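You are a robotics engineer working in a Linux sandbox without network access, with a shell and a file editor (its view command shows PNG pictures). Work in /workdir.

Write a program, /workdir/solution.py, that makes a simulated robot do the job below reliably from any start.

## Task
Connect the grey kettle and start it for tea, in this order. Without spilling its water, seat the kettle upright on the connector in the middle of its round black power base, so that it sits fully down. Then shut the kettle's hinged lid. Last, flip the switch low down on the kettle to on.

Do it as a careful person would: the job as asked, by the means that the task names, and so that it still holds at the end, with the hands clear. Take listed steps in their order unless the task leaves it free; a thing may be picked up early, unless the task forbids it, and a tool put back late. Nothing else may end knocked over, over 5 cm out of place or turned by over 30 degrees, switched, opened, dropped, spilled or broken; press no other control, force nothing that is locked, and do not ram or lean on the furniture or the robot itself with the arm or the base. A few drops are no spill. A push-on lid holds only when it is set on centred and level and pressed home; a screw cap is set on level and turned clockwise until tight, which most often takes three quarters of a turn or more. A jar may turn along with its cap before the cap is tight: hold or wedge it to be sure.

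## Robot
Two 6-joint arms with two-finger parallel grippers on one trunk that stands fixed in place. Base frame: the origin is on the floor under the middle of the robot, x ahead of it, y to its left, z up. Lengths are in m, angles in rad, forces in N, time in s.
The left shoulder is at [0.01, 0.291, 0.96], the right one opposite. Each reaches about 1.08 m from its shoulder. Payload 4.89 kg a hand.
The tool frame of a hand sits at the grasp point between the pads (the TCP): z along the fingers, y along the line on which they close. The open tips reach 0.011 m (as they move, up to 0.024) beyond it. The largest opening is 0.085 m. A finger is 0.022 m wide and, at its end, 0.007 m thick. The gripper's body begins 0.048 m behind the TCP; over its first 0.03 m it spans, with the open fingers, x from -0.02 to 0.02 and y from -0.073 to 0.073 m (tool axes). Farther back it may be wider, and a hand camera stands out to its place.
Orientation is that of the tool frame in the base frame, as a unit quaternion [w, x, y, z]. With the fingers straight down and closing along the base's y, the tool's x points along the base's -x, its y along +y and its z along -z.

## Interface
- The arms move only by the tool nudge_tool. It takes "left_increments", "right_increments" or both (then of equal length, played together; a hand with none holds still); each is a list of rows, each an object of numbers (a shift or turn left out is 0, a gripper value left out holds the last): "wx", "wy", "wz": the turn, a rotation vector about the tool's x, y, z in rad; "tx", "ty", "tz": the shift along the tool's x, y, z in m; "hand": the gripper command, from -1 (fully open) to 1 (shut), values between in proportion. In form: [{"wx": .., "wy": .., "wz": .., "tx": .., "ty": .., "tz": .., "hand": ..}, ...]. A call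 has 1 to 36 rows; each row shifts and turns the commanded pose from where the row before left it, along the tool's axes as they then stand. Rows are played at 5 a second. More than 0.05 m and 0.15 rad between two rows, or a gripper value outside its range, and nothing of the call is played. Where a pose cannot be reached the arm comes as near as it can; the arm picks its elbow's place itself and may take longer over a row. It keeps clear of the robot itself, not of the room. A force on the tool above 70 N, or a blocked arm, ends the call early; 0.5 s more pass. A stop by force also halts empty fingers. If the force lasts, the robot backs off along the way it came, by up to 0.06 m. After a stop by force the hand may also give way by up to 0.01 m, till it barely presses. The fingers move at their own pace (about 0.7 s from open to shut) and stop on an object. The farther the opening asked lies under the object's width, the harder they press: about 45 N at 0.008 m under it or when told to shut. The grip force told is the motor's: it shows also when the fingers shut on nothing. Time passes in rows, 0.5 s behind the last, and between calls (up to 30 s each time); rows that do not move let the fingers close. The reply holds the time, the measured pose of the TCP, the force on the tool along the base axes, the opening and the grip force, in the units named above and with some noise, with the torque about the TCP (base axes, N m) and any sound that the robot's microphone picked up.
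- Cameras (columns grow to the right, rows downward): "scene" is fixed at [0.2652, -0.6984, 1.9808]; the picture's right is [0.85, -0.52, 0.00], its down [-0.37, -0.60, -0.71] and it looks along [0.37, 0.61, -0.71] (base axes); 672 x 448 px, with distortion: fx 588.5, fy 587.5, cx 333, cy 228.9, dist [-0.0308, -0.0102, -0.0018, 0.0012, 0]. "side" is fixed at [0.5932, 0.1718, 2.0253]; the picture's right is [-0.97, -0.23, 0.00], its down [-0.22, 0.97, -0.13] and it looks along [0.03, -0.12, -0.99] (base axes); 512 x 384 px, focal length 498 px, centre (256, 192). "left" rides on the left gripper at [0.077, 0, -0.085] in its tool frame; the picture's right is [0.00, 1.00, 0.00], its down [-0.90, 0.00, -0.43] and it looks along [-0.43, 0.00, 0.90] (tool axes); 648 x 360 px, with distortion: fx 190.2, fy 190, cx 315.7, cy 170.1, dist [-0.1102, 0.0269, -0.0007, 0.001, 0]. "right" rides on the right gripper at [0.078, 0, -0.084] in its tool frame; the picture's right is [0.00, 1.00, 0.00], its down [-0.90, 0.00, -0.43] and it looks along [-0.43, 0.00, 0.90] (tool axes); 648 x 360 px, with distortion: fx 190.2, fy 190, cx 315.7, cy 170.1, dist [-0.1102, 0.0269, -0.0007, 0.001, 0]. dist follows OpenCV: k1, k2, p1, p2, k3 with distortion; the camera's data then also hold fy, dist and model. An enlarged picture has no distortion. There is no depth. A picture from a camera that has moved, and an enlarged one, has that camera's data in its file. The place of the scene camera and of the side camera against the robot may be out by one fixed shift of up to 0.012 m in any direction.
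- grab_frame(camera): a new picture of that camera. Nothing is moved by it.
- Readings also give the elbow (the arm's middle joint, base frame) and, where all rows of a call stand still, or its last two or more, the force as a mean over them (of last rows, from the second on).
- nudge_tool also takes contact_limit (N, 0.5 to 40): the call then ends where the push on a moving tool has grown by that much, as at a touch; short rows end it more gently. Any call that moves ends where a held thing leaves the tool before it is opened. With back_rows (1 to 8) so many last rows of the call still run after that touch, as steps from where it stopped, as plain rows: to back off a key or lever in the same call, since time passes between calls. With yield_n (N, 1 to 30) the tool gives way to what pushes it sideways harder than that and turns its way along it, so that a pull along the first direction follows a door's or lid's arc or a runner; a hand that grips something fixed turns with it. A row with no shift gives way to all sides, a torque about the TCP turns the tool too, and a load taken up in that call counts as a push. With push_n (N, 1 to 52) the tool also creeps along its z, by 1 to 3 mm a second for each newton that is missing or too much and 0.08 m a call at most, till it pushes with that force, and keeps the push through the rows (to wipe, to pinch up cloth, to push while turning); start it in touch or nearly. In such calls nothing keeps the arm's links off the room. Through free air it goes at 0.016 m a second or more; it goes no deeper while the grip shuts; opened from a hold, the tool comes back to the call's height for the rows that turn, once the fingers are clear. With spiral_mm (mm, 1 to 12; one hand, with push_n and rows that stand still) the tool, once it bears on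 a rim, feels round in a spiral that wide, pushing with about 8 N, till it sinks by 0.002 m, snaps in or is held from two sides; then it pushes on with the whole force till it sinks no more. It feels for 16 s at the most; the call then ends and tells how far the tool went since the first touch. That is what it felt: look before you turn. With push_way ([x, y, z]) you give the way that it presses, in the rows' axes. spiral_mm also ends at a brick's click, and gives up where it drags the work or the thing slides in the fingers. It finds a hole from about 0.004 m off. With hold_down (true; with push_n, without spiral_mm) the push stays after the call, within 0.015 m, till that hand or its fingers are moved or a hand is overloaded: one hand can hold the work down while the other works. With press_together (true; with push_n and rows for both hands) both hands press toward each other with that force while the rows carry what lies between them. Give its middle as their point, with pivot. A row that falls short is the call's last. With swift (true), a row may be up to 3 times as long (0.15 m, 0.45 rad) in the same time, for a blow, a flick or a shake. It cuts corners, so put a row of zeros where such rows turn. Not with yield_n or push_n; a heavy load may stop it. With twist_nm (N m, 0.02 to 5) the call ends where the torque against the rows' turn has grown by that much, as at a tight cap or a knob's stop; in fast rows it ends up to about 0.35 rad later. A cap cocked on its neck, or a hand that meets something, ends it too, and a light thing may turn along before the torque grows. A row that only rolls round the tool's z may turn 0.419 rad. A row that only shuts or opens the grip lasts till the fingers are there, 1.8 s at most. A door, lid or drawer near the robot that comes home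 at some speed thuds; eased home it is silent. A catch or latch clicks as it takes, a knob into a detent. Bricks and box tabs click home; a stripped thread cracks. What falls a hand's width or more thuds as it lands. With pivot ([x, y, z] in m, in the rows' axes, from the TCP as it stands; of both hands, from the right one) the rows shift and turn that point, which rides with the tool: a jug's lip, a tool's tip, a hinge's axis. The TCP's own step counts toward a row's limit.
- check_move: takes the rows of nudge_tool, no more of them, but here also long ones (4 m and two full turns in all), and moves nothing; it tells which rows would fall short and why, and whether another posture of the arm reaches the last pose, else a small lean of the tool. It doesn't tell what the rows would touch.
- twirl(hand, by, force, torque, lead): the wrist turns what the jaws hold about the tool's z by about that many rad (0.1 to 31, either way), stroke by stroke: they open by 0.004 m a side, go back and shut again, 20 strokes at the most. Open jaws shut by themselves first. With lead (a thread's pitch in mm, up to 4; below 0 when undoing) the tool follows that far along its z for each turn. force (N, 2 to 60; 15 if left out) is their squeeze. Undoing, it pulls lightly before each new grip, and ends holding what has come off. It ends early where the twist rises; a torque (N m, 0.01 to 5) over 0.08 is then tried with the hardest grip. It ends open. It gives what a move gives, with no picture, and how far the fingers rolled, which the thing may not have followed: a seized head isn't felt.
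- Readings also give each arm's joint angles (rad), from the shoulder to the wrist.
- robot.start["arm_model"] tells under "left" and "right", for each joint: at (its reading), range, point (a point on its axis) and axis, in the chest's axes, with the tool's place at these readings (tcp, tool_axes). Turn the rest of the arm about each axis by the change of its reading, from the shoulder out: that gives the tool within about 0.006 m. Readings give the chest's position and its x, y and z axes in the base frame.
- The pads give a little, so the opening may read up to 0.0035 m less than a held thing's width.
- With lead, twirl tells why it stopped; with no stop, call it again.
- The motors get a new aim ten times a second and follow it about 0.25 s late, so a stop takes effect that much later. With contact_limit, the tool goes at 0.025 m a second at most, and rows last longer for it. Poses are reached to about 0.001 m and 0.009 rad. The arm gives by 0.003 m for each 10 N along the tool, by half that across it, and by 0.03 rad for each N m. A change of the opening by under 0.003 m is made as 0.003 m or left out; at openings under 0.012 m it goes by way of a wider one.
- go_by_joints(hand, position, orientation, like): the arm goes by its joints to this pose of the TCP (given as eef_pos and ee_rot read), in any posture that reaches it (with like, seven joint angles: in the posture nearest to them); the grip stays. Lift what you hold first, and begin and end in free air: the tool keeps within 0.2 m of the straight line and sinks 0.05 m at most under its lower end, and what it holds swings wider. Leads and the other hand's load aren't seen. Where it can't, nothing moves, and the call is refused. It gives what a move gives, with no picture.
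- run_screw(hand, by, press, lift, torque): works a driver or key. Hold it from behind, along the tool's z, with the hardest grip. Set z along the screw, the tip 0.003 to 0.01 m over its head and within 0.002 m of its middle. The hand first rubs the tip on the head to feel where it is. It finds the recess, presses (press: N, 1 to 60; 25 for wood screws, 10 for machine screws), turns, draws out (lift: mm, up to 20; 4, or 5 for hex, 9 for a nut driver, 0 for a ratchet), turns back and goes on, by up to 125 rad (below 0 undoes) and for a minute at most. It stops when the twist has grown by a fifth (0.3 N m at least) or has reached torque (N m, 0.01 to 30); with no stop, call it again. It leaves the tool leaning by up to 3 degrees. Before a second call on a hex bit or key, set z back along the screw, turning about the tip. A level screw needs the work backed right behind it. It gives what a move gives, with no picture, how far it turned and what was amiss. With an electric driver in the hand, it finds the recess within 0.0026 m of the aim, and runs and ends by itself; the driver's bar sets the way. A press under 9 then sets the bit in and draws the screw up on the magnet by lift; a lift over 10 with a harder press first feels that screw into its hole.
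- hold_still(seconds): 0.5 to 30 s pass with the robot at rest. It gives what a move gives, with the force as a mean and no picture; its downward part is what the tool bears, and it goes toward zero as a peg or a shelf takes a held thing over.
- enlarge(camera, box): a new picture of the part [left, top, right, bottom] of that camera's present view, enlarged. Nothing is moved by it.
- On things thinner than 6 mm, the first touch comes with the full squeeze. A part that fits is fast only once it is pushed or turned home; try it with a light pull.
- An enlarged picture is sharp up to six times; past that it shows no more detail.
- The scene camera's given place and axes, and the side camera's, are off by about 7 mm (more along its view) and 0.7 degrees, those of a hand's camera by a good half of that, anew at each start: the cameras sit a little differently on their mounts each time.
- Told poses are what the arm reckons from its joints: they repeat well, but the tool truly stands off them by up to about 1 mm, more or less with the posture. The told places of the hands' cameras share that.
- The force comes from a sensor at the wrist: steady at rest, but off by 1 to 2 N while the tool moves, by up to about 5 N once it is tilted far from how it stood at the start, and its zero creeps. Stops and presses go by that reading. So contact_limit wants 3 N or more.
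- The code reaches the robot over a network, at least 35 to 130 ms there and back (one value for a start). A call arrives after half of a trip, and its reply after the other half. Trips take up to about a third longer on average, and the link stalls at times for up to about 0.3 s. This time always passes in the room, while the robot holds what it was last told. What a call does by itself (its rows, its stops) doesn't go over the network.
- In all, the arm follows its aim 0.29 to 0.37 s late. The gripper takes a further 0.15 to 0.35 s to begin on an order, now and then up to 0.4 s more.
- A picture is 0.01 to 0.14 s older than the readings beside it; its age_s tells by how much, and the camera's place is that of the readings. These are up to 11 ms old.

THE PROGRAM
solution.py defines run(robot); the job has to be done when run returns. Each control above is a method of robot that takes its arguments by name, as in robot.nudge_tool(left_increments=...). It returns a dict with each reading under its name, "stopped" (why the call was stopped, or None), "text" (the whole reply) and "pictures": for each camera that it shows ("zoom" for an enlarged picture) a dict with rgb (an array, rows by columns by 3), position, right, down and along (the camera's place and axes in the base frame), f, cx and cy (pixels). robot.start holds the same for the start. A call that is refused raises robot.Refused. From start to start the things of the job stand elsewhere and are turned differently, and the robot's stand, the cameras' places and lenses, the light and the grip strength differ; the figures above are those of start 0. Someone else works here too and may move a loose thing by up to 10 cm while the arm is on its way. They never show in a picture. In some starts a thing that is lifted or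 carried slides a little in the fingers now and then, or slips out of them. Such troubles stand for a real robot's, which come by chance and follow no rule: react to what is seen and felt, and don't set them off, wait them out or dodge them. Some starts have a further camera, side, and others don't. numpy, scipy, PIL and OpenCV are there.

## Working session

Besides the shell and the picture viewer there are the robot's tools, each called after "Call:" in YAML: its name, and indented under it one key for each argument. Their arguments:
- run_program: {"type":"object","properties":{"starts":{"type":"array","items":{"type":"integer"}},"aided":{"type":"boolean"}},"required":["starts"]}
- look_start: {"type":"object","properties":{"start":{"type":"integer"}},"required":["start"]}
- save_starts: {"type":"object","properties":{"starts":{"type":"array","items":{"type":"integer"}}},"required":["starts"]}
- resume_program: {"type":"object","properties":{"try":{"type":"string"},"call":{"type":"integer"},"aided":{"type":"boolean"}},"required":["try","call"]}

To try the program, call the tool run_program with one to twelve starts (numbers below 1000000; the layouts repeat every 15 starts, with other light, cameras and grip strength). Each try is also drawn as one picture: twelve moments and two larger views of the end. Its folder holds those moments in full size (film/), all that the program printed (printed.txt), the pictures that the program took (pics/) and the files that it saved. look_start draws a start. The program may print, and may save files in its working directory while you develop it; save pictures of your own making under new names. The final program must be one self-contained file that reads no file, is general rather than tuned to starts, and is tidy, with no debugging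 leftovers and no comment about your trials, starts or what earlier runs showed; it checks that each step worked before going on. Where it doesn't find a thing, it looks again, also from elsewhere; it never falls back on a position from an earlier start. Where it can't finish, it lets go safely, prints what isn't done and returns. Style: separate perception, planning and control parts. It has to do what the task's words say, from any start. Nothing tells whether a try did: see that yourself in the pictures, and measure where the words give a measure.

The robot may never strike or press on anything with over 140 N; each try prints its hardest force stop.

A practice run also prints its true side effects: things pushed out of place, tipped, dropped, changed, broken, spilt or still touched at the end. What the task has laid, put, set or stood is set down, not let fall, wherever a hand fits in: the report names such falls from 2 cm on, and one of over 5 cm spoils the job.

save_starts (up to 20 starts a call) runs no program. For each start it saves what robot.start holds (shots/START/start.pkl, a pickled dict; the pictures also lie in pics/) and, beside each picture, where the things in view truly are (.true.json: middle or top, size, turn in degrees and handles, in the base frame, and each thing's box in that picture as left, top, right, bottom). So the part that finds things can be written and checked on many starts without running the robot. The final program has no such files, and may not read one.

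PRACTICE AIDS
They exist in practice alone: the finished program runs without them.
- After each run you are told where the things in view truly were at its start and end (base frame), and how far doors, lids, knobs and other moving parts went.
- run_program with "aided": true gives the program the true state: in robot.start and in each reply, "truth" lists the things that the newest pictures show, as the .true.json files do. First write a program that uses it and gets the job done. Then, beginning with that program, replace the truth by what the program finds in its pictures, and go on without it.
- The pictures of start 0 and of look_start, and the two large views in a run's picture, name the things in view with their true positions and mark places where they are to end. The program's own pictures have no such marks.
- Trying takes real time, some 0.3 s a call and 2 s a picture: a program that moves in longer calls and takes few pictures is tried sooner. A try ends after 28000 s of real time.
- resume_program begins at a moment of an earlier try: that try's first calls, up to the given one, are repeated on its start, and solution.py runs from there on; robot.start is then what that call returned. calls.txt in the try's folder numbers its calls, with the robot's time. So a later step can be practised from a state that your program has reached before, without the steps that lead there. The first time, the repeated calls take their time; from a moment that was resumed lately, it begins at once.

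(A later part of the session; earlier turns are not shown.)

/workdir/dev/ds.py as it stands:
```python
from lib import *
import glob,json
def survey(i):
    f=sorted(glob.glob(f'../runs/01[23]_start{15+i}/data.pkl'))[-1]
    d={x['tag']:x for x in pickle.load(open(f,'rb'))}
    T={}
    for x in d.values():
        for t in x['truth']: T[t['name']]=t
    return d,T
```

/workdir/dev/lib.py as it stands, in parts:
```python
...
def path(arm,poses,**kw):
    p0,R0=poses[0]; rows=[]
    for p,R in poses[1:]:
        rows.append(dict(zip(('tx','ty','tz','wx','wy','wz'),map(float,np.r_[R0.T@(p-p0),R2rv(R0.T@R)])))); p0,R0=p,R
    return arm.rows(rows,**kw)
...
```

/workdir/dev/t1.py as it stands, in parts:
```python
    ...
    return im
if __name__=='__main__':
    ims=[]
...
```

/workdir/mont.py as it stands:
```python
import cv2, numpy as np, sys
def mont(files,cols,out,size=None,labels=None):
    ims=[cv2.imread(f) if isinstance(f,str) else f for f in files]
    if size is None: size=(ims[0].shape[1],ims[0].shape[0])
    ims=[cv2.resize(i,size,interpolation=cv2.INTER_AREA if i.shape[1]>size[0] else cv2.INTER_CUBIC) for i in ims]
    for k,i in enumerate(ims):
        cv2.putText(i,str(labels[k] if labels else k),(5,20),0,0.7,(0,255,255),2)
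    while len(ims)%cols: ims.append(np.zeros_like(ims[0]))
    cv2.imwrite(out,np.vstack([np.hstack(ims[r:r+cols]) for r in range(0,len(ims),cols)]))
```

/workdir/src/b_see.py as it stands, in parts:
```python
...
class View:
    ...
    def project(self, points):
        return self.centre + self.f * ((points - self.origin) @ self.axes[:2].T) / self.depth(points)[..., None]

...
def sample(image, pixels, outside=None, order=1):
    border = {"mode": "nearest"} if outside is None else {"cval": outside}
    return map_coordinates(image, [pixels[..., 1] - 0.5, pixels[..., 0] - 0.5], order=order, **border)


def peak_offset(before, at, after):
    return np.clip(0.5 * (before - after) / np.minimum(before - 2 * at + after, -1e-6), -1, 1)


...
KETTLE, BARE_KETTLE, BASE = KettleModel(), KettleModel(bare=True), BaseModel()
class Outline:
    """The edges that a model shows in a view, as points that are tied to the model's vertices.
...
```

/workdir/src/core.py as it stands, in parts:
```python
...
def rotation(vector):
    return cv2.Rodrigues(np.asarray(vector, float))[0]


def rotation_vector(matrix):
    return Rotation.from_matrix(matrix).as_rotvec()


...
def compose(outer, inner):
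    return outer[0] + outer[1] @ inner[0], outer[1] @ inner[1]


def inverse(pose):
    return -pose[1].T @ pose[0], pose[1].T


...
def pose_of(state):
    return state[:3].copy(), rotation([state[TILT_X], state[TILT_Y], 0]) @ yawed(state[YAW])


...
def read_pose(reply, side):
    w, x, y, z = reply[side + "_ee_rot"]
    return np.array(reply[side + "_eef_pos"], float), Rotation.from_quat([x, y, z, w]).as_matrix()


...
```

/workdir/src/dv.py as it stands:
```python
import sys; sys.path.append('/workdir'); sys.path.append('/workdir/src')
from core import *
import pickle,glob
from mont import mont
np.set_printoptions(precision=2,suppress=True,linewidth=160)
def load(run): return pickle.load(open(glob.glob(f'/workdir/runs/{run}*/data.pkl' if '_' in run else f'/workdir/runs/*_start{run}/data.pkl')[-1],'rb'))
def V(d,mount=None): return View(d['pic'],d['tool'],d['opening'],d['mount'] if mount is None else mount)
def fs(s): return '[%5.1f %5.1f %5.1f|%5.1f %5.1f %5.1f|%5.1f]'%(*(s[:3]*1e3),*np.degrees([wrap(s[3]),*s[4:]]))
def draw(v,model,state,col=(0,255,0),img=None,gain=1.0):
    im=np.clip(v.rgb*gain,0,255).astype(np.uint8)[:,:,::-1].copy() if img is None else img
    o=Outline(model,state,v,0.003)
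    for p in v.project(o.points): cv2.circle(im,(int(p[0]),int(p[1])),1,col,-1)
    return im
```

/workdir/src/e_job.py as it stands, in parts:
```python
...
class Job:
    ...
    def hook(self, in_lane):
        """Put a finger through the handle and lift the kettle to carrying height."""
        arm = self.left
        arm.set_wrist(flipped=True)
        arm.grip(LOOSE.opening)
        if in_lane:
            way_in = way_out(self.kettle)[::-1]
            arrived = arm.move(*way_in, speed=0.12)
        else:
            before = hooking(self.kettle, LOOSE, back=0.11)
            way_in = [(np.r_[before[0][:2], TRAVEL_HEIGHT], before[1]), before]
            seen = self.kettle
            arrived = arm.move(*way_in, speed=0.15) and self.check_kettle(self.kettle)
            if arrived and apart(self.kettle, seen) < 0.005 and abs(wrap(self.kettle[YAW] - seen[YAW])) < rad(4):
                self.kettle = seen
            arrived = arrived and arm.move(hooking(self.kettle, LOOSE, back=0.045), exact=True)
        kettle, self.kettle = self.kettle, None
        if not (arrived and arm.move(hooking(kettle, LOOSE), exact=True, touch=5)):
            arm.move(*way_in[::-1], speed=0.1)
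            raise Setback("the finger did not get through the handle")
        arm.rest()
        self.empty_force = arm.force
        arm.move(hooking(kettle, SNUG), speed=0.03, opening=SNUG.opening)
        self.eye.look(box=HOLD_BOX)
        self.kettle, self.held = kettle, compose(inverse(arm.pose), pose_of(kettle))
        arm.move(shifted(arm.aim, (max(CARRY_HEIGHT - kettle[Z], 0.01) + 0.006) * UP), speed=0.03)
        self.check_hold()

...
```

```bash
cd /workdir/runs && cut -c1-170 016_start137/log.txt | sed -n '18,50p'; echo ...; grep -n "foot\|stop\|left at" 016_start137/log.txt | cut -c1-170 | head -30; for s in 136 138 139 140; do echo == $s; grep "blind\|foot\|left at" 016_start$s/log.txt | cut -c1-150; done
```

```text
 64.8 find_base
 73.6    search_base [923.6 190.8] q0.60 err [-1.4  0.8]
 78.3    fit [925.  189.9] q0.95 err [-0.  -0.1]
 79.5    measure_lane [0.394 0.066]
 79.5    seating_yaw -140.0
 79.5 hook
 93.9    track_kettle [537.0 171.9 900.0|-108.6 0.0 0.0|82.0] q0.78 err[2.7 -0.8 -0.0|-1.3 -0.0 -0.0|0.1] #12
108.1      blind [534.9 169.3 941.3|-107.7 -1.4 0.4|82.0]  err[3.9 0.0 1.1|-1.1 0.3 -0.5|0.2] #14
108.1 carry_along
112.5      blind [520.2 173.4 939.7|-107.6 0.1 0.2|82.0]  err[4.0 0.8 1.1|-0.3 0.4 -0.8|0.2] #15
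117.2      blind [519.0 189.3 939.6|-113.7 -0.3 0.2|82.0]  err[4.0 -0.3 0.9|-0.8 -0.0 -0.7|0.2] #16
125.4      blind [670.2 189.4 940.4|-140.3 0.0 -0.2|82.0]  err[3.0 -1.6 0.6|-0.8 0.0 -0.4|0.2] #17
139.2      blind [925.0 188.4 938.8|-140.3 0.0 -0.2|82.0]  err[2.6 -0.9 1.1|-0.2 -0.1 -0.7|0.2] #18
139.2 lower_into_dish
143.7      blind [923.9 190.3 928.8|-139.8 0.0 0.3|82.0]  err[0.7 1.3 1.3|0.5 0.4 -0.2|0.2] #19
143.7 lower
145.7    stop: stopped in row 6 (left hand): the force on the tool changed by as much as w F [2.9, 2.1, -8.6]
145.7    foot 0.9207 true [919.6 185.1 920.3|-140.3 -2.3 2.2|81.9] F [ 2.9  2.1 -8.6]
145.7 put_back
147.7 carry_along
151.7      blind [925.3 190.0 939.4|-139.9 -0.2 0.1|82.0]  err[1.9 -0.1 0.7|0.0 -0.0 -0.4|0.1] #20
165.6      blind [671.0 189.6 931.8|-139.9 0.1 -0.1|82.0]  err[3.4 -1.3 0.9|-0.5 -0.1 -0.7|0.1] #21
173.8      blind [520.6 188.1 935.2|-114.1 -0.7 -1.0|82.0]  err[8.7 -2.0 1.1|-2.4 -0.1 -1.5|0.1] #22
178.6      blind [521.2 172.1 940.4|-107.9 0.1 -0.2|82.0]  err[4.2 1.3 2.3|-1.0 0.7 -0.8|0.1] #23
178.6 lower
183.9    stop: stopped in row 23 (left hand): the held thing left the tool; the commanded  F [1.9, 1.7, -1.5]
183.9    foot 0.8996 true [518.8 175.1 900.0|-106.2 0.0 0.1|82.0] F [ 1.9  1.7 -1.5]
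183.9 let_go
193.4    left at [519.3 174.9 899.9|-106.5 -0.0 0.1|81.8]
193.4    !! carry_to_base the kettle did not go down into the base
193.4    !! seat_kettle the kettle did not go down into the base
193.4 seat_kettle
193.4 find_kettle
...
34:145.7    stop: stopped in row 6 (left hand): the force on the tool changed by as much as w F [2.9, 2.1, -8.6]
35:145.7    foot 0.9207 true [919.6 185.1 920.3|-140.3 -2.3 2.2|81.9] F [ 2.9  2.1 -8.6]
43:183.9    stop: stopped in row 23 (left hand): the held thing left the tool; the commanded  F [1.9, 1.7, -1.5]
44:183.9    foot 0.8996 true [518.8 175.1 900.0|-106.2 0.0 0.1|82.0] F [ 1.9  1.7 -1.5]
46:193.4    left at [519.3 174.9 899.9|-106.5 -0.0 0.1|81.8]
69:293.9    stop: stopped in row 6 (left hand): the force on the tool changed by as much as w F [2.3, 1.4, -7.1]
70:293.9    foot 0.9244 true [916.2 195.1 924.2|-139.6 0.6 1.6|81.8] F [ 2.3  1.4 -7.1]
78:332.1    stop: stopped in row 23 (left hand): the force on the tool changed by as much as  F [1.4, 0.8, -1.7]
79:332.1    foot 0.8995 true [504.0 176.6 899.9|-106.5 -0.1 0.1|81.8] F [ 1.4  0.8 -1.7]
81:341.0    left at [504.3 175.9 899.9|-106.5 -0.0 0.1|81.8]
104:442.9    stop: stopped in row 6 (left hand): the force on the tool changed by as much as w F [2.5, 3.2, -10.2]
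105:442.9    foot 0.9217 true [920.2 188.1 920.7|-138.6 -2.2 2.6|81.7] F [  2.5   3.2 -10.2]
113:482.5    stop: stopped in row 22 (left hand): the force on the tool changed by as much as  F [1.8, 1.4, -1.2]
114:482.5    foot 0.9 true [488.7 177.1 900.0|-105.5 -0.1 -0.1|81.7] F [ 1.8  1.4 -1.2]
116:491.5    left at [488.6 178.6 900.2|-105.0 0.1 -0.2|81.7]
139:594.3    stop: stopped in row 6 (left hand): the force on the tool changed by as much as w F [2.9, 3.0, -8.4]
140:594.3    foot 0.921 true [920.4 187.3 920.0|-138.5 -2.1 2.5|81.9] F [ 2.9  3.  -8.4]
148:634.1    stop: stopped in row 22 (left hand): the force on the tool changed by as much as  F [1.4, 1.4, -1.6]
149:634.1    foot 0.9 true [473.2 179.2 900.0|-104.4 -0.0 -0.0|81.7] F [ 1.4  1.4 -1.6]
151:643.0    left at [472.5 179.5 900.1|-104.1 0.0 -0.1|81.9]
174:746.8    stop: stopped in row 6 (left hand): the force on the tool changed by as much as w F [2.3, 2.4, -11.0]
175:746.8    foot 0.9212 true [920.4 188.3 920.0|-138.5 -2.1 2.5|81.7] F [  2.3   2.4 -11. ]
182:782.1    stop: stopped in row 20 (left hand): the force on the tool changed by as much as  F [2.5, 0.1, -6.5]
183:782.1    foot 0.899 true [453.3 193.6 900.1|-111.4 0.1 0.0|81.8] F [ 2.5  0.1 -6.5]
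185:791.4    left at [453.3 193.1 899.9|-111.9 0.0 0.2|81.8]
198:836.7    stop: stopped in row 7 (left hand): the arm was blocked (forearm on something out F [2.4, 1.2, -2.5]
199:838.0    stop: stopped in row 3 (left hand): the arm was blocked; the commanded pose is no F [2.0, 1.8, -1.8]
213:882.8    stop: stopped in row 7 (left hand): the arm was blocked (forearm on something out F [1.9, 1.7, -2.3]
214:883.9    stop: stopped in row 3 (left hand): the arm was blocked (forearm on something out F [1.6, 1.4, -1.9]
228:928.4    stop: stopped in row 7 (left hand): the arm was blocked (forearm on something out F [1.3, 1.6, -2.4]
== 136
115.5      blind [487.7 80.5 941.1|-125.4 -1.4 0.7|82.0]  err[3.3 0.1 0.5|-0.8 0.0 -0.6|0.2] #14
119.7      blind [473.4 82.7 939.2|-125.4 -0.4 0.3|82.0]  err[3.8 0.1 0.7|-1.0 -0.1 -0.6|0.2] #15
128.6      blind [472.4 231.4 940.2|-108.1 0.4 0.2|82.0]  err[2.3 2.4 1.3|-0.4 0.5 -0.6|0.2] #16
136.7      blind [624.5 230.0 938.9|-128.1 -0.2 0.2|82.0]  err[3.2 0.7 0.7|-0.6 0.2 -0.7|0.2] #17
155.8      blind [987.5 230.4 940.1|-128.2 0.2 -0.1|82.0]  err[3.3 0.1 1.0|-0.5 0.1 -0.6|0.2] #18
160.1      blind [983.8 231.6 929.0|-127.6 -0.1 0.1|82.0]  err[3.4 0.1 0.5|-0.9 0.2 -0.6|0.2] #19
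164.1      blind [985.3 230.6 929.0|-128.1 0.1 0.1|82.0]  err[3.2 0.7 1.0|-0.9 0.3 -0.5|0.2] #20
166.8    foot 0.9164 true [984.6 231.4 915.9|-127.8 -0.1 0.1|81.8] F [-2.3  0.9  0.8]
175.8    left at [984.3 231.1 916.0|-127.8 0.2 0.1|81.9]
== 138
106.9      blind [482.5 142.8 943.1|-111.8 -0.4 0.1|82.0]  err[1.1 -0.7 -0.7|0.4 -0.4 -0.1|0.2] #14
111.2      blind [466.6 144.2 940.2|-111.9 0.1 0.0|82.0]  err[1.4 -0.8 -0.3|0.2 -0.4 -0.3|0.2] #15
117.6      blind [466.6 211.5 939.5|-111.0 -0.2 0.1|82.0]  err[1.5 0.0 -0.4|0.6 -0.3 -0.3|0.2] #16
125.5      blind [618.1 212.0 940.8|-137.1 -0.1 0.1|82.0]  err[2.5 -1.9 0.2|-0.1 -0.4 -0.3|0.2] #17
135.1      blind [766.8 211.4 940.2|-137.2 0.1 -0.3|82.0]  err[2.0 -2.2 -0.5|0.0 -0.4 -0.1|0.2] #18
139.6      blind [765.5 212.8 928.8|-136.6 0.1 0.4|82.0]  err[2.4 -2.5 -0.1|-0.0 -0.6 -0.4|0.2] #19
143.7      blind [767.5 211.4 929.4|-137.2 0.0 -0.2|82.0]  err[2.7 -3.0 -0.1|-0.3 -0.6 -0.3|0.2] #20
146.7    foot 0.9162 true [765.0 213.9 916.1|-136.7 0.0 -0.1|81.7] F [ 3.9  1.6 -4.1]
155.4    left at [765.0 213.8 916.0|-137.0 -0.0 0.0|81.8]
== 139
100.5      blind [480.1 165.1 940.5|-106.2 -1.8 0.5|82.0]  err[3.9 1.1 1.2|-0.9 0.6 -0.3|0.2] #14
104.7      blind [464.7 170.3 940.3|-105.5 -0.2 -0.1|82.0]  err[5.2 1.0 1.3|-0.6 0.5 -0.8|0.2] #15
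110.6      blind [465.3 228.4 940.2|-108.3 0.1 0.1|82.0]  err[4.2 1.0 1.5|-0.8 0.4 -0.7|0.2] #16
118.9      blind [615.3 229.4 939.8|-124.9 0.1 0.1|82.0]  err[4.4 -0.0 1.4|-0.5 0.3 -0.8|0.2] #17
135.2      blind [934.6 231.8 940.0|-124.9 0.1 0.1|82.0]  err[4.1 0.9 2.0|-0.2 0.6 -0.7|0.2] #18
139.6      blind [936.9 228.6 929.2|-125.3 -0.3 -0.5|82.0]  err[6.3 -0.8 2.0|-1.2 0.2 -1.2|0.2] #19
143.5      blind [933.6 229.6 928.7|-125.0 0.2 0.3|82.0]  err[4.4 0.8 2.0|-0.5 0.4 -0.8|0.2] #20
146.9    foot 0.9155 true [931.9 229.5 916.1|-124.1 -0.0 -0.1|81.8] F [1.9 2.2 1.9]
156.0    left at [931.8 229.1 916.1|-124.6 0.1 0.0|82.0]
== 140
105.5      blind [458.1 42.5 941.5|-131.6 -1.2 0.8|82.0]  err[3.9 -1.8 0.2|-0.9 -0.2 -0.6|0.2] #14
109.8      blind [443.2 44.8 939.3|-131.6 -0.3 0.3|82.0]  err[3.9 -1.4 0.8|-0.8 0.0 -0.8|0.2] #15
123.0      blind [444.0 304.3 939.1|-100.6 0.1 0.2|82.0]  err[3.6 1.0 0.3|-0.6 0.5 -0.5|0.2] #16
130.8      blind [595.0 303.7 940.2|-123.6 -0.3 -0.3|82.0]  err[5.2 -2.7 0.5|-1.7 0.0 -0.8|0.2] #17
145.4      blind [868.3 304.9 939.7|-123.8 -0.0 0.1|82.0]  err[3.8 -1.1 2.0|-0.6 0.1 -0.9|0.2] #18
150.1      blind [868.7 304.2 929.1|-123.8 -0.0 0.1|82.0]  err[4.2 -1.8 1.3|-0.8 0.1 -0.8|0.2] #19
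153.2    foot 0.9154 true [866.8 306.1 915.8|-122.9 -0.1 0.1|81.8] F [ 0.9  1.4 -2.9]
162.0    left at [866.8 306.1 915.8|-122.9 -0.1 0.1|81.8]
```

```bash
cd /workdir/runs && ls 016_start135 016_start135/film; grep -n "6[2-5][0-9]\.[0-9]" 016_start135/calls.txt | cut -c1-420 | tail -22; grep -n "blocked" 016_start137/calls.txt | head -2 | cut -c1-600
```

```text
016_start135:
calls.txt
data.pkl
film
film.png
log.txt
pics
printed.txt
solution.py

016_start135/film:
00_0s.png
01_34s.png
02_59s.png
03_95s.png
04_143s.png
05_208s.png
06_258s.png
07_371s.png
08_530s.png
09_697s.png
10_773s.png
11_860s.png
311:311 621.3 s hold_still
312:312 622.5 s hold_still
313:313 622.6 s enlarge
314:314 624.5 s nudge_tool
315:315 627.1 s nudge_tool
316:316 629.2 s nudge_tool
317:317 630.9 s hold_still
318:318 632.0 s hold_still
319:319 632.2 s enlarge
320:320 633.6 s nudge_tool
321:321 635.3 s hold_still
322:322 636.4 s hold_still
323:323 636.6 s enlarge
324:324 639.4 s nudge_tool
325:325 642.5 s nudge_tool
326:326 644.9 s nudge_tool
327:327 649.6 s nudge_tool
328:328 652.3 s nudge_tool
329:329 656.4 s go_by_joints
330:330 657.8 s nudge_tool
331:331 658.9 s hold_still
332:332 659.1 s enlarge
```

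View /workdir/runs/016_start135/film.png

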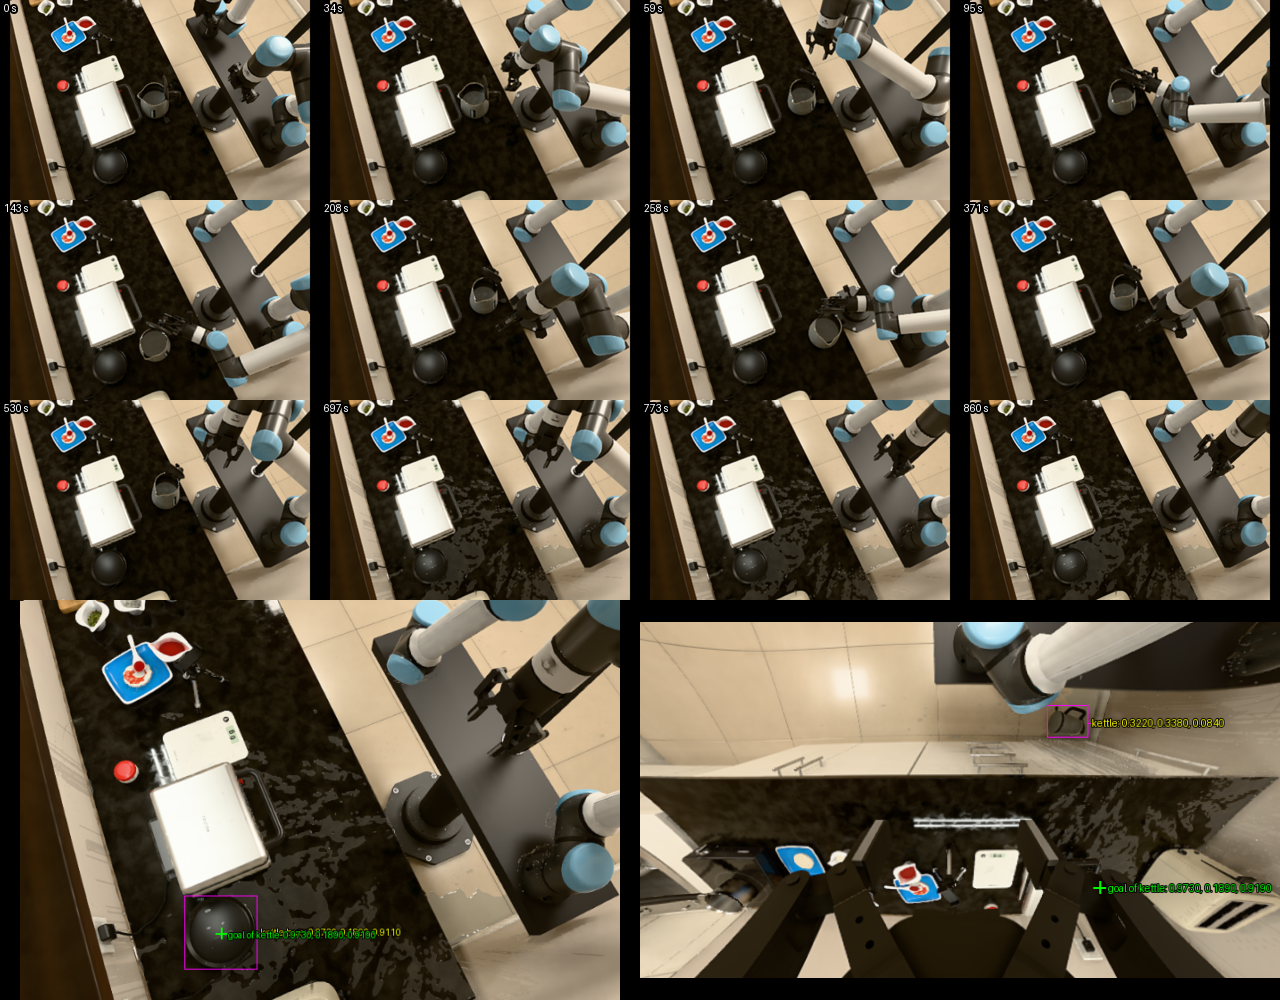

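```bash
cd /workdir && cat src/core.py > solution.py && cat >> solution.py <<'E'

def run(robot):
    np.set_printoptions(precision=2,suppress=True,linewidth=160)
    def show(tag,r):
        p,R=read_pose(r,'left'); T={t['name']:t for t in r.get('truth',[])}
        print(tag,p*1e3,np.degrees(rotation_vector(R@R0.T)),'F',r['left_contact_force'],'T',r['left_wrist_torque'],r['left_width'],r['left_grip_force'],T.get('kettle',{}).get('centre'),T.get('kettle',{}).get('tilt'))
        if r.get('stopped'): print('   ',r['stopped'])
    r=robot.hold_still(seconds=0.5); R0=read_pose(r,'left')[1]; show('start',r); print(list(r))
    def rows(d,n): return [dict(zip(('tx','ty','tz'),map(float,R0.T@np.array(d)/n)))]*n
    r=robot.nudge_tool(left_increments=rows([0,0,0.01],4)); show('up10',r)
    r=robot.nudge_tool(left_increments=rows([-0.05,0,0.0],10),contact_limit=0.6); show('back',r)
    r=robot.hold_still(seconds=1.0); show('still',r)
    r=robot.nudge_tool(left_increments=rows([0,0,0.0],2)); show('zero',r)
    r=robot.nudge_tool(left_increments=rows([0,0,0.01],4)); show('up10',r)
    r=robot.nudge_tool(left_increments=rows([-0.1,0,0.0],20)); show('back100',r)
E
```

```text
(no output)
```

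Call:
resume_program:
  try: "016_start135"
  call: 319
  aided: true

```text
start 135: the program ran to its end; ended at 645 s after 7 calls; force stops 0; side effects: kettle is still touched; picture: runs/017_start135/film.png
truly, at the start (base frame, m): kettle middle [0.604, -0.012, 0.998], turned 163.0 degrees; kettle base middle [0.974, 0.189, 0.911], turned 50.0 degrees; kettle lid middle [0.583, -0.006, 1.156], turned to 82.0 degrees (shut 0.0, open 82.0); kettle switch middle [0.609, 0.087, 0.922], turned to 0.0 degrees (shut 0.0, open 14.0)
truly, at the end (base frame, m): kettle middle [0.86, 0.168, 1.04], turned -139.0 degrees; kettle base middle [0.983, 0.195, 0.911], turned 39.0 degrees; kettle lid middle [0.858, 0.161, 1.2], turned to 81.7 degrees (shut 0.0, open 82.0); kettle switch middle [0.773, 0.222, 0.969], turned to 0.0 degrees (shut 0.0, open 14.0); sandwich press lid middle [0.893, -0.06, 0.993], turned to -0.0 degrees (shut 0.0, open 100.0); sandwich press middle [0.916, -0.06, 0.934], turned -90.0 degrees; sandwich press switch middle [0.779, -0.17, 0.928], turned to -7.0 degrees (shut -7.0, open 7.0); kettle base cord middle [1.045, 0.297, 0.97]; toaster browning dial middle [0.752, 0.45, 0.938], turned to 100.0 degrees (shut 0.0, open 250.0); sandwich press cord middle [1.134, 0.082, 0.936]; toaster lever middle [0.861, 0.48, 1.026], slid to -0.0 (shut 0.0, open 0.076); sandwich press plug middle [1.188, 0.11, 1.07], turned -90.0 degrees; toaster middle [0.892, 0.48, 0.995], turned -90.0 degrees; kettle base plug middle [1.188, 0.3, 1.07], turned -90.0 degrees
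truly, parts that move: kettle lid turns from 0 (shut) to 82 (open) degrees: 82 at the start, 81.7 to 82 on the way, 81.7 at the end; kettle switch turns from 0 (shut) to 14 (open) degrees: 0 at the start, 0 to 0 on the way, 0 at the end; sandwich press switch turns from -7 (shut) to 7 (open) degrees: -7 at the start, -7 to -7 on the way, -7 at the end; sandwich press lid turns from 0 (shut) to 100 (open) degrees: -0 at the start, -0 to -0 on the way, -0 at the end; top drawer slides from 0 (shut) to 475 (open) mm: 0 at the start, 0 to 0 on the way, 0 at the end; kitchen scale tare button slides from 0 (shut) to 2 (open) mm: -0 at the start, -0 to -0 on the way, -0 at the end; toaster lever slides from 0 (shut) to 76 (open) mm: -0 at the start, -0 to -0 on the way, -0 at the end; toaster browning dial turns from 0 (shut) to 250 (open) degrees: 100 at the start, 100 to 100 on the way, 100 at the end
start [ 893.6  111.8 1069.9] [0. 0. 0.] F [-1.5, 2.4, -11.2] T [-0.73, 1.3, -0.09] 0.0624 0.1 [0.962, 0.171, 1.038] 1
['stopped', 'text', 't', 'left_eef_pos', 'left_ee_rot', 'left_contact_force', 'left_mean force', 'left_wrist_torque', 'left_width', 'left_grip_force', 'left_joint angles', 'left_elbow', 'right_eef_pos', 'right_ee_rot', 'right_contact_force', 'right_mean force', 'right_wrist_torque', 'right_width', 'right_grip_force', 'right_joint angles', 'right_elbow', 'chest position', 'chest axes', 'truth', 'pictures']
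up10 [ 894.9  111.8 1067.9] [-1.67  2.17 -0.06] F [-1.0, 1.9, -11.3] T [-0.65, 1.3, -0.07] 0.0624 0.0 [0.962, 0.169, 1.032] 4
    stopped in row 1 (left hand): the held thing left the tool; the commanded pose is now the measured one
back [ 893.7  111.4 1066.7] [-3.11  3.8  -0.05] F [-2.3, 1.3, -10.3] T [-0.62, 1.26, 0.04] 0.0624 0.2 [0.96, 0.168, 1.028] 6
    stopped in row 2 (left hand): the force on the tool changed by as much as was asked; the commanded pose now lies on the row's line, as far along as the tool got
still [ 893.9  111.2 1066.2] [-3.11  3.8  -0.05] F [-1.8, 1.9, -11.4] T [-0.67, 1.21, -0.01] 0.0624 0.0 [0.96, 0.168, 1.027] 6
zero [ 893.8  111.2 1066.2] [-3.11  3.8  -0.05] F [-1.8, 1.8, -11.0] T [-0.64, 1.24, 0.0] 0.0624 0.0 [0.96, 0.168, 1.027] 6
up10 [ 894.4  111.7 1076.6] [-2.99  3.8   0.03] F [-1.0, 1.8, -11.8] T [-0.72, 1.22, -0.09] 0.0624 0.5 [0.961, 0.168, 1.037] 6
back100 [ 794.4  111.2 1079.5] [-3.13  3.74  0.09] F [-1.3, 2.2, -11.4] T [-0.67, 1.22, -0.08] 0.0624 0.6 [0.86, 0.168, 1.04] 6
```

```bash
cd /workdir/src && python - <<'E'
from dv import *
ims=[];lab=[]
for r in('015_start131','015_start132','015_start133','016_start135','016_start136','016_start137','016_start138','016_start139','016_start140'):
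    D=load(r); d=[d for d in D if d['tag']=='find_base'][3]; v=V(d); im=v.rgb.astype(np.uint8)[:,:,::-1].copy()
    wall=0.625 if '140' in r else 0.575; b=d['base']
    for y,z,c in((wall-0.482,1.015,(0,255,0)),(wall-0.18,1.09,(0,0,255)),(wall-0.482,0.9,(255,0,0)),(wall-0.18,0.9,(255,0,0))):
        p=v.project(np.array([[b[0]-0.25,y,z],[b[0]+0.05,y,z]])).astype(int); cv2.line(im,tuple(map(int,p[0])),tuple(map(int,p[1])),c,1)
    ims.append(im); lab.append(r[-3:])
mont(ims,3,'../view/lane.png',size=(540,300),labels=lab)
E
```

```text
(no output)
```

View /workdir/view/lane.png

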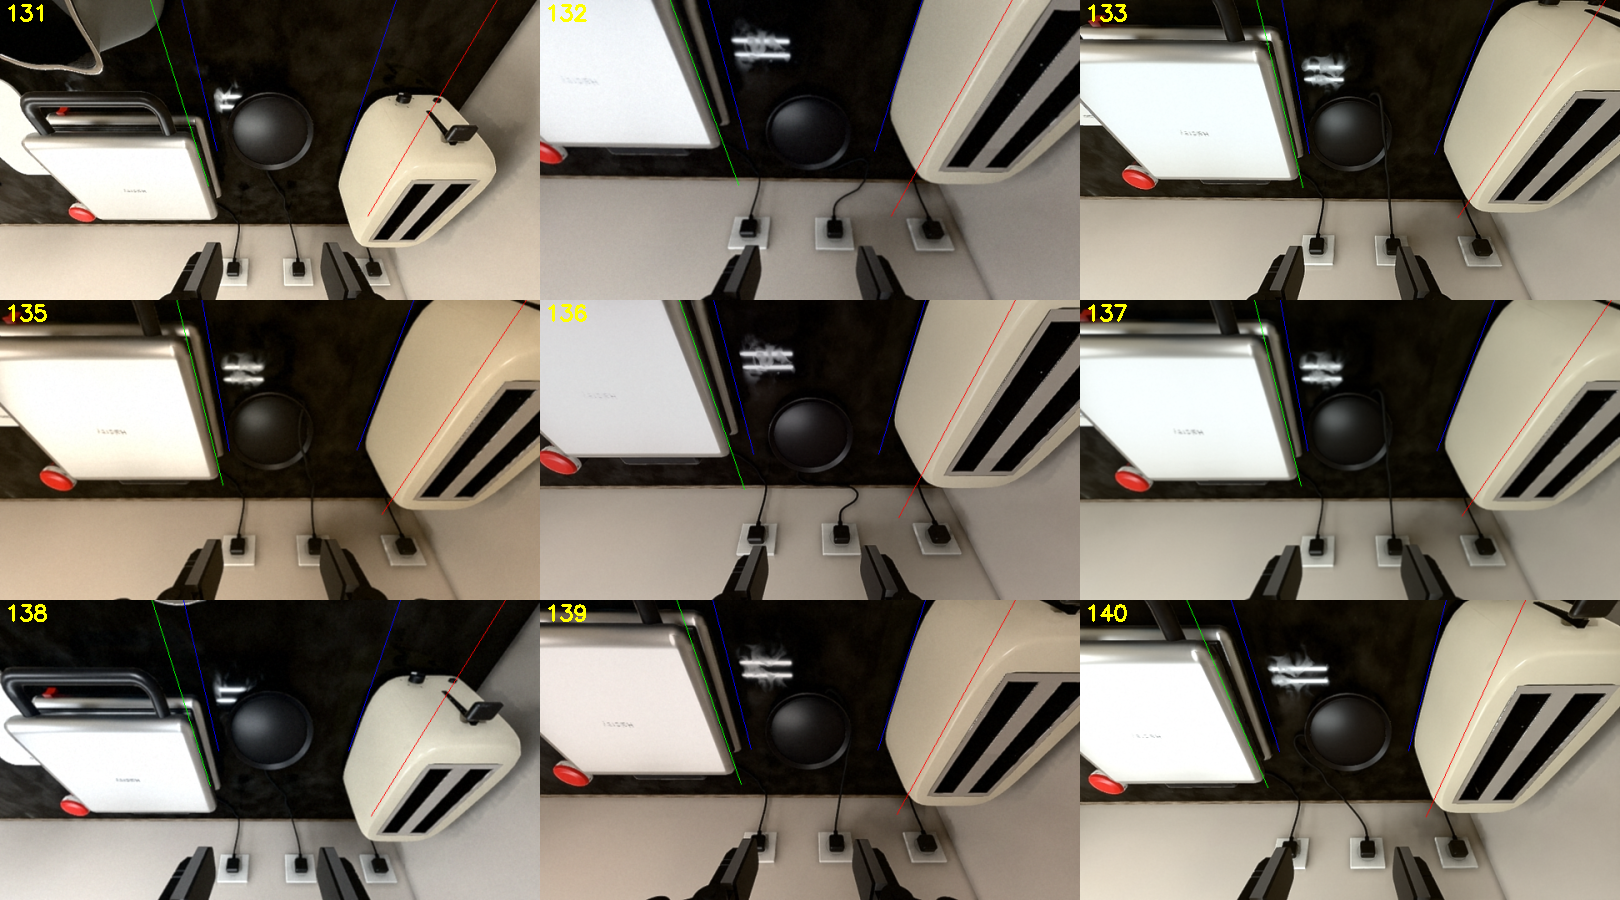

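```bash
cd /workdir/src && python - <<'E'
from dv import *
ims=[];lab=[]
def g(v): return (255*(np.clip(v.rgb,0,255)/255)**0.5).astype(np.uint8)[:,:,::-1].copy()
for r,idx in(('016_start135',(10,27,46,66)),('016_start137',(10,27,44,61)),('015_start133',(10,22,23,29))):
    D=load(r); F=[i for i,d in enumerate(D) if d['tag']=='find_base' and d['expect'] is not None]
    if '133' in r: F=F+[22,23,29]
    for i in F[:4]: ims.append(g(V(D[i]))); lab.append(r[-3:]+' '+str(i))
H=max(i.shape[0] for i in ims); W=max(i.shape[1] for i in ims)
ims=[cv2.copyMakeBorder(i,0,H-i.shape[0],0,W-i.shape[1],0) for i in ims]
mont(ims,4,'../view/cord.png',size=(480,266),labels=lab)
E
python - <<'E'
import json,glob
for i in range(15):
    T={}
    for f in glob.glob(f'/workdir/shots/{i}/pics/*.true.json'):
        for t in json.load(open(f))['things']: T.setdefault(t['name'],t)
    b=T['kettle base']; c=T.get('kettle base cord',{})
    print(i,b['centre'],b['yaw'],{k:v for k,v in c.items() if k not in('box','name')})
E
```

```text
0 [0.974, 0.189, 0.911] 50.0 {}
1 [0.987, 0.232, 0.911] -108.0 {}
2 [0.925, 0.19, 0.911] 64.0 {}
3 [0.769, 0.212, 0.911] -96.0 {}
4 [0.935, 0.232, 0.911] 69.0 {}
5 [0.87, 0.305, 0.911] -180.0 {}
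6 [0.867, 0.251, 0.911] -116.0 {}
7 [0.95, 0.255, 0.911] 96.0 {}
8 [1.004, 0.243, 0.911] -36.0 {}
9 [0.84, 0.261, 0.911] 4.0 {}
10 [0.969, 0.219, 0.911] 83.0 {}
11 [0.74, 0.217, 0.911] -94.0 {}
12 [1.05, 0.24, 0.911] -67.0 {}
13 [0.925, 0.19, 0.911] 66.0 {}
14 [0.91, 0.262, 0.911] 6.0 {}
```

View /workdir/view/cord.png

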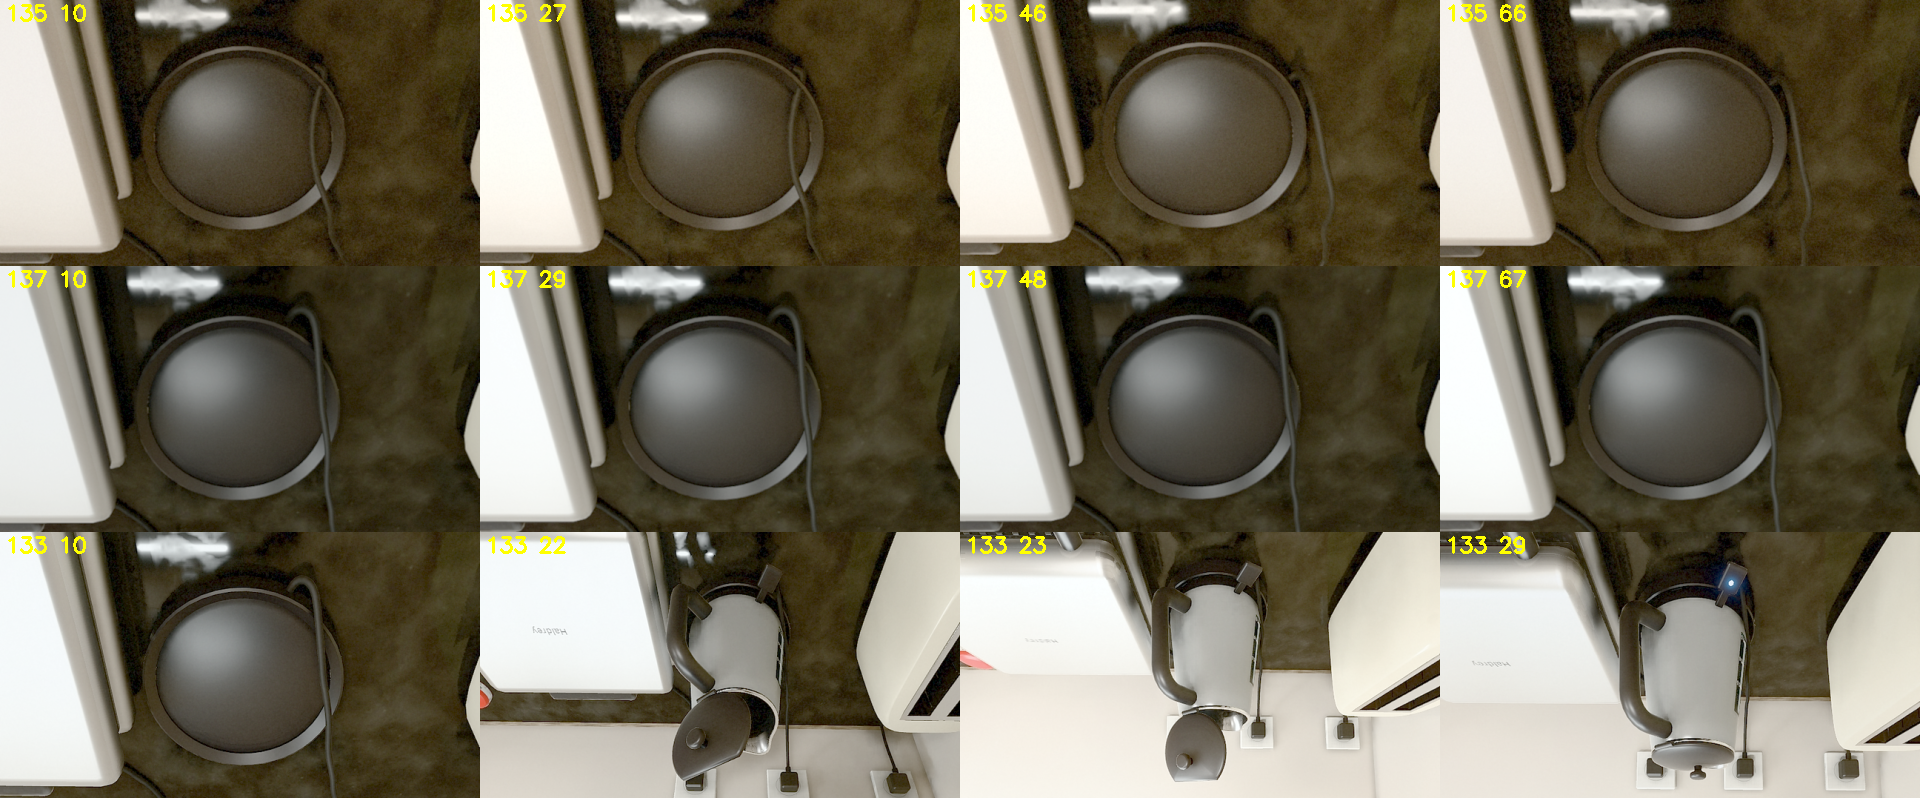

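```bash
cd /workdir/src && python - <<'E'
import sys; sys.path.append('../dev')
from dv import *
import ds
ims=[];lab=[]
for i in range(15):
    D,T=ds.survey(i); p=D['Db']; p=p['pic'] if 'pic' in p else p
    im=(255*(np.asarray(p['rgb'],float)/255)**0.5).astype(np.uint8)[:,:,::-1].copy(); ims.append(im); lab.append('L%d yaw %d'%(i,T['kettle base']['yaw']))
print([i.shape for i in ims][:3])
mont(ims,5,'../view/cord2.png',size=(384,213),labels=lab)
E
```

```text
[(359, 648, 3), (359, 648, 3), (359, 648, 3)]
```

View /workdir/view/cord2.png

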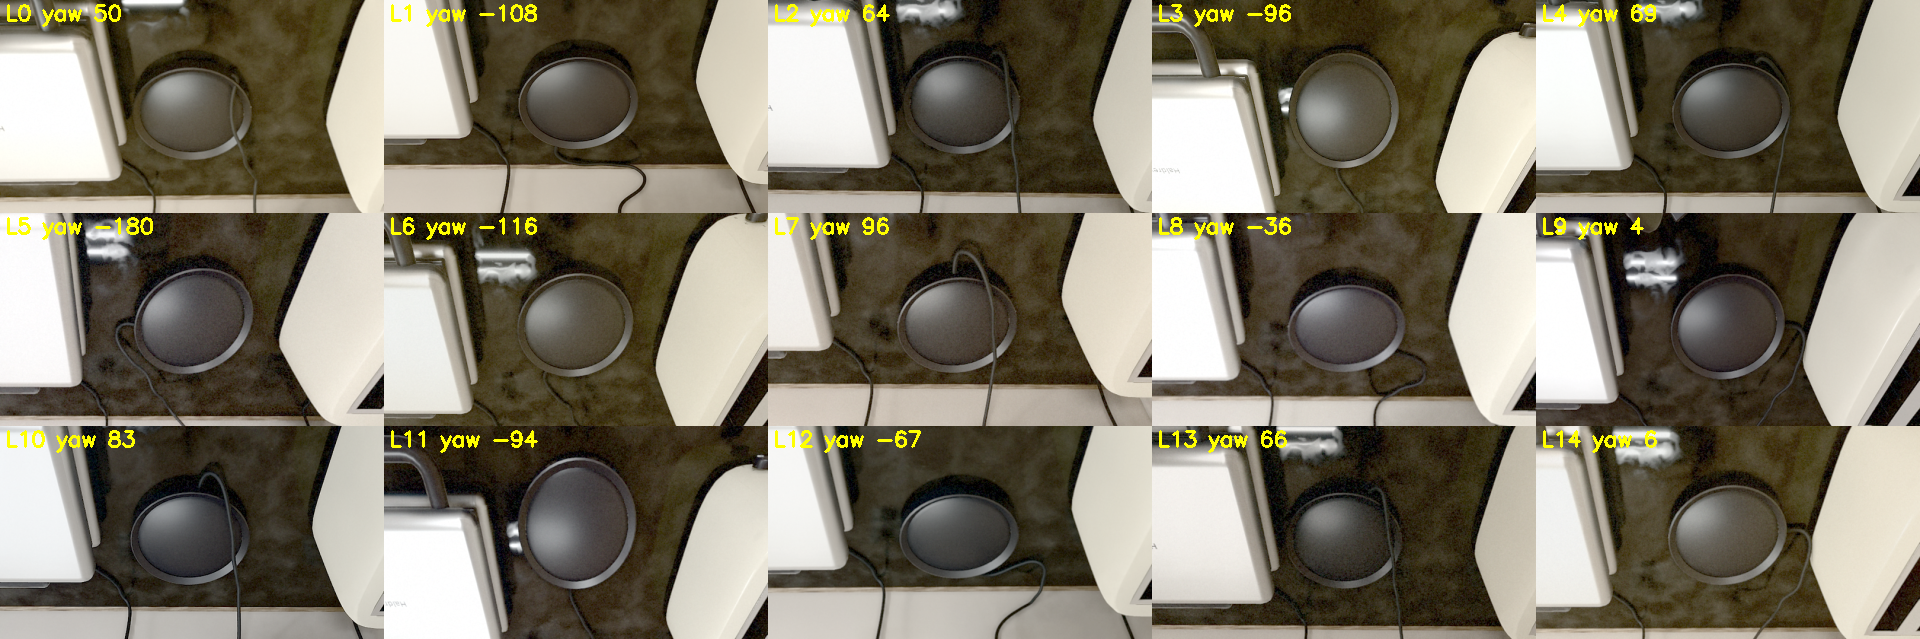

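```bash
cd /workdir/src && cat > t_sway.py <<'E'
from dv import *
import sys
def edges(o,image,pixels,reach):
    count = int(np.ceil(2 * max(2.0, reach * np.median(o.scale))))
    steps = np.arange(-count - 2, count + 3) / 2
    profile = sample(image, pixels[:, None] + steps[:, None] * o.normals[:, None])
    drop = profile[:, :-2] - profile[:, 2:]
    drop = np.where(o.sign[:, None] == 0, np.abs(drop), o.sign[:, None] * drop)
    before, at, after, steps = drop[:, :-2], drop[:, 1:-1], drop[:, 2:], steps[2:-2]
    peaks = np.where((at > before) & (at >= after), at, 0)
    best = np.arange(len(pixels)), np.argmax(peaks * np.exp(-(2 * steps / count) ** 2), axis=1)
    offset = steps[best[1]] + peak_offset(before[best], at[best], after[best]) / 2
    return pixels + offset[:, None] * o.normals, np.clip((peaks[best] - 0.08) / 0.3, 0, 1)
PIV=np.array([0.105,0,0.16]); AX=np.array([-0.47,0,0.88])
def motion(v):
    R=rotation(v[0]*AX+[0,v[1],0]); return PIV+v[2:]-R@PIV,R
def sway(b,a,k,spread):
    o=Outline(KETTLE,k,b,0.002); P=b.project(o.points); old,w0=edges(o,b.sharp,P,0.004)
    K=pose_of(k); own=(o.points-K[0])@K[1]; v=np.zeros(5)
    def pred(v):
        p,R=compose(K,motion(v)); return old+b.project(p+own@R.T)-P
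    for reach in(0.012,0.005,0.002):
        new,w=edges(o,a.sharp,pred(v),reach)
        f=lambda v:((pred(v)-new)*o.normals).sum(1)/o.scale
        v=least_squares(lambda v:np.r_[w*w0*f(v)/0.0005,v/spread],v,loss='cauchy',f_scale=500*reach,x_scale=0.01).x
    return motion(v),np.mean((np.abs(f(v))<0.0005)&(w*w0>0.1)),v
if __name__=='__main__':
  spread=np.array([0.05,0.004,0.0005,0.002,0.0005]); E=[];E0=[]
  for r in sys.argv[1:]:
    D=load(r)
    for n,d in enumerate(D):
        if d['tag']=='hook' and d['expect'] is None: ref=d; b=V(d)
        if d['tag']=='check_hold':
            m,q,v=sway(b,V(d),ref['truth'],spread)
            h0=compose(inverse(ref['tool']),pose_of(ref['truth'])); h=compose(inverse(d['tool']),pose_of(d['truth'])); t=compose(inverse(h0),h)
            E.append((m[0]-t[0])*1e3); E0.append(-t[0]*1e3)
            if n<41 or abs(t[0][1])>0.004: print(r,n,'true',t[0]*1e3,np.degrees(rotation_vector(t[1])),'err',E[-1],'q%.2f'%q)
  print('blind',np.mean(E0,0),np.std(E0,0),'vision',np.mean(E,0),np.std(E,0),np.abs(E).max(0))
E
python t_sway.py 016_start135 016_start136 016_start137 016_start138 016_start139 016_start140 | sed 's/016_start//' | awk 'NR%2==1 || /blind/'
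```

```text
135 14 true [ 0.06 -2.24 -0.25] [-0.16 -0.1   1.13] err [ 0.82 -0.07 -0.47] q0.95
135 16 true [-0.03 -2.05 -0.24] [-0.14  0.    1.02] err [ 0.07 -0.43  0.05] q0.63
135 18 true [ 1.13 -1.39 -0.02] [-0.47 -0.72  0.49] err [-1.65 -0.44  0.53] q0.72
135 20 true [ 0.38 -5.59  0.63] [-0.9  -0.41  1.89] err [-0.54 -2.26  0.13] q0.61
135 31 true [ 0.51 -2.67 -0.75] [-0.18 -0.13  1.13] err [ 0.51 -1.03 -0.11] q0.94
135 33 true [ 0.77 -2.18 -0.82] [-0.29 -0.1   0.43] err [-0.26 -1.55  0.28] q0.63
135 35 true [ 1.09 -2.72 -1.27] [-0.11 -0.38  0.91] err [-0.1  -1.3   0.42] q0.72
135 37 true [ 1.54 -1.85 -1.14] [-0.11 -0.36  0.46] err [-0.95 -2.28  0.47] q0.71
135 39 true [ 1.45 -5.91 -0.09] [-0.73 -0.7   2.16] err [-1.68 -4.23  0.76] q0.61
135 59 true [ 0.4  -7.11 -0.66] [-1.06 -0.13  2.37] err [ 0.92 -1.06  0.07] q0.55
135 77 true [ 1.22  4.96 -1.12] [-1.14 -0.73 -1.74] err [-3.67 10.63  1.03] q0.76
136 15 true [ 0.86 -3.45 -0.79] [-0.56 -0.36  0.97] err [-0.84 -0.83  0.6 ] q0.82
136 17 true [ 1.1  -2.53 -0.8 ] [-0.43 -0.6   0.53] err [-1.25 -2.64  0.73] q0.65
136 19 true [ 0.72 -3.09 -0.59] [-0.39 -0.55  0.82] err [-0.66 -2.17  0.32] q0.59
137 14 true [ 0.52 -3.01 -0.99] [-0.29 -0.28  1.34] err [0.51 1.02 0.2 ] q0.88
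137 16 true [ 0.69 -3.07 -0.79] [-0.57 -0.15  0.99] err [-0.    0.99  0.07] q0.92
137 18 true [ 0.82 -1.7  -0.91] [-0.4  -0.39  0.47] err [ 1.24  4.03 -0.6 ] q0.88
137 20 true [ 0.71 -0.58 -0.61] [-0.2  -0.19  0.19] err [ 1.02  3.25 -0.75] q0.88
137 22 true [ 1.09 -8.12 -0.79] [-1.31 -0.37  2.68] err [-0.04  1.62 -0.07] q0.88
137 33 true [-0.05  0.14  0.  ] [ 0.03 -0.01  0.19] err [ 0.27  0.06 -0.13] q0.87
137 35 true [ 0.9  -0.69 -1.06] [-0.21 -0.46  0.17] err [-0.63  0.27  0.93] q0.88
137 37 true [ 0.74 -1.75 -0.66] [-0.42 -0.36  0.53] err [0.37 3.04 0.  ] q0.84
137 39 true [ 0.13 -1.69 -0.67] [-1.03 -0.07 -0.62] err [-2.3  11.81  0.47] q0.79
137 60 true [ 1.18 -6.87 -0.68] [-1.2  -0.51  1.79] err [-0.65 -3.05  0.28] q0.84
137 98 true [ 0.89 -6.89 -0.95] [-1.24 -0.38  1.69] err [-0.64 -2.23  0.9 ] q0.84
138 15 true [-0.6  -2.1   0.11] [-0.56  0.13  0.58] err [ 0.49  0.89 -0.08] q0.89
138 17 true [ 0.12 -3.58 -0.47] [-0.62 -0.15  0.86] err [-0.28  2.08  0.38] q0.82
138 19 true [-0.36 -4.04 -0.18] [-0.87 -0.08  0.83] err [-0.42  3.42  0.08] q0.85
139 14 true [ 1.33 -2.63 -1.14] [-0.21 -0.45  0.8 ] err [-1.16 -1.25  0.62] q0.84
139 16 true [ 1.51 -2.85 -1.32] [-0.56 -0.44  0.76] err [-1.13 -1.03  0.66] q0.83
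139 18 true [ 2.36 -1.98 -1.88] [-0.28 -0.74  0.19] err [-0.48  1.04  0.71] q0.72
139 20 true [ 2.39 -2.33 -1.86] [-0.49 -0.63  0.45] err [0.4  2.88 0.29] q0.74
140 15 true [ 1.69 -2.76 -0.9 ] [-0.5  -0.63  0.72] err [-1.55 -0.19  0.67] q0.82
140 17 true [ 0.77 -4.7  -0.53] [-0.56 -0.52  1.54] err [-1.74 -1.16  0.75] q0.65
140 19 true [ 0.98 -3.38 -1.39] [-0.51 -0.56  0.66] err [-0.95  0.46  1.13] q0.58
blind [-0.88  2.19  0.8 ] [0.68 2.86 0.52] vision [-0.09  1.36  0.08] [1.87 3.88 0.86] [ 8.64 17.76  3.06]
```

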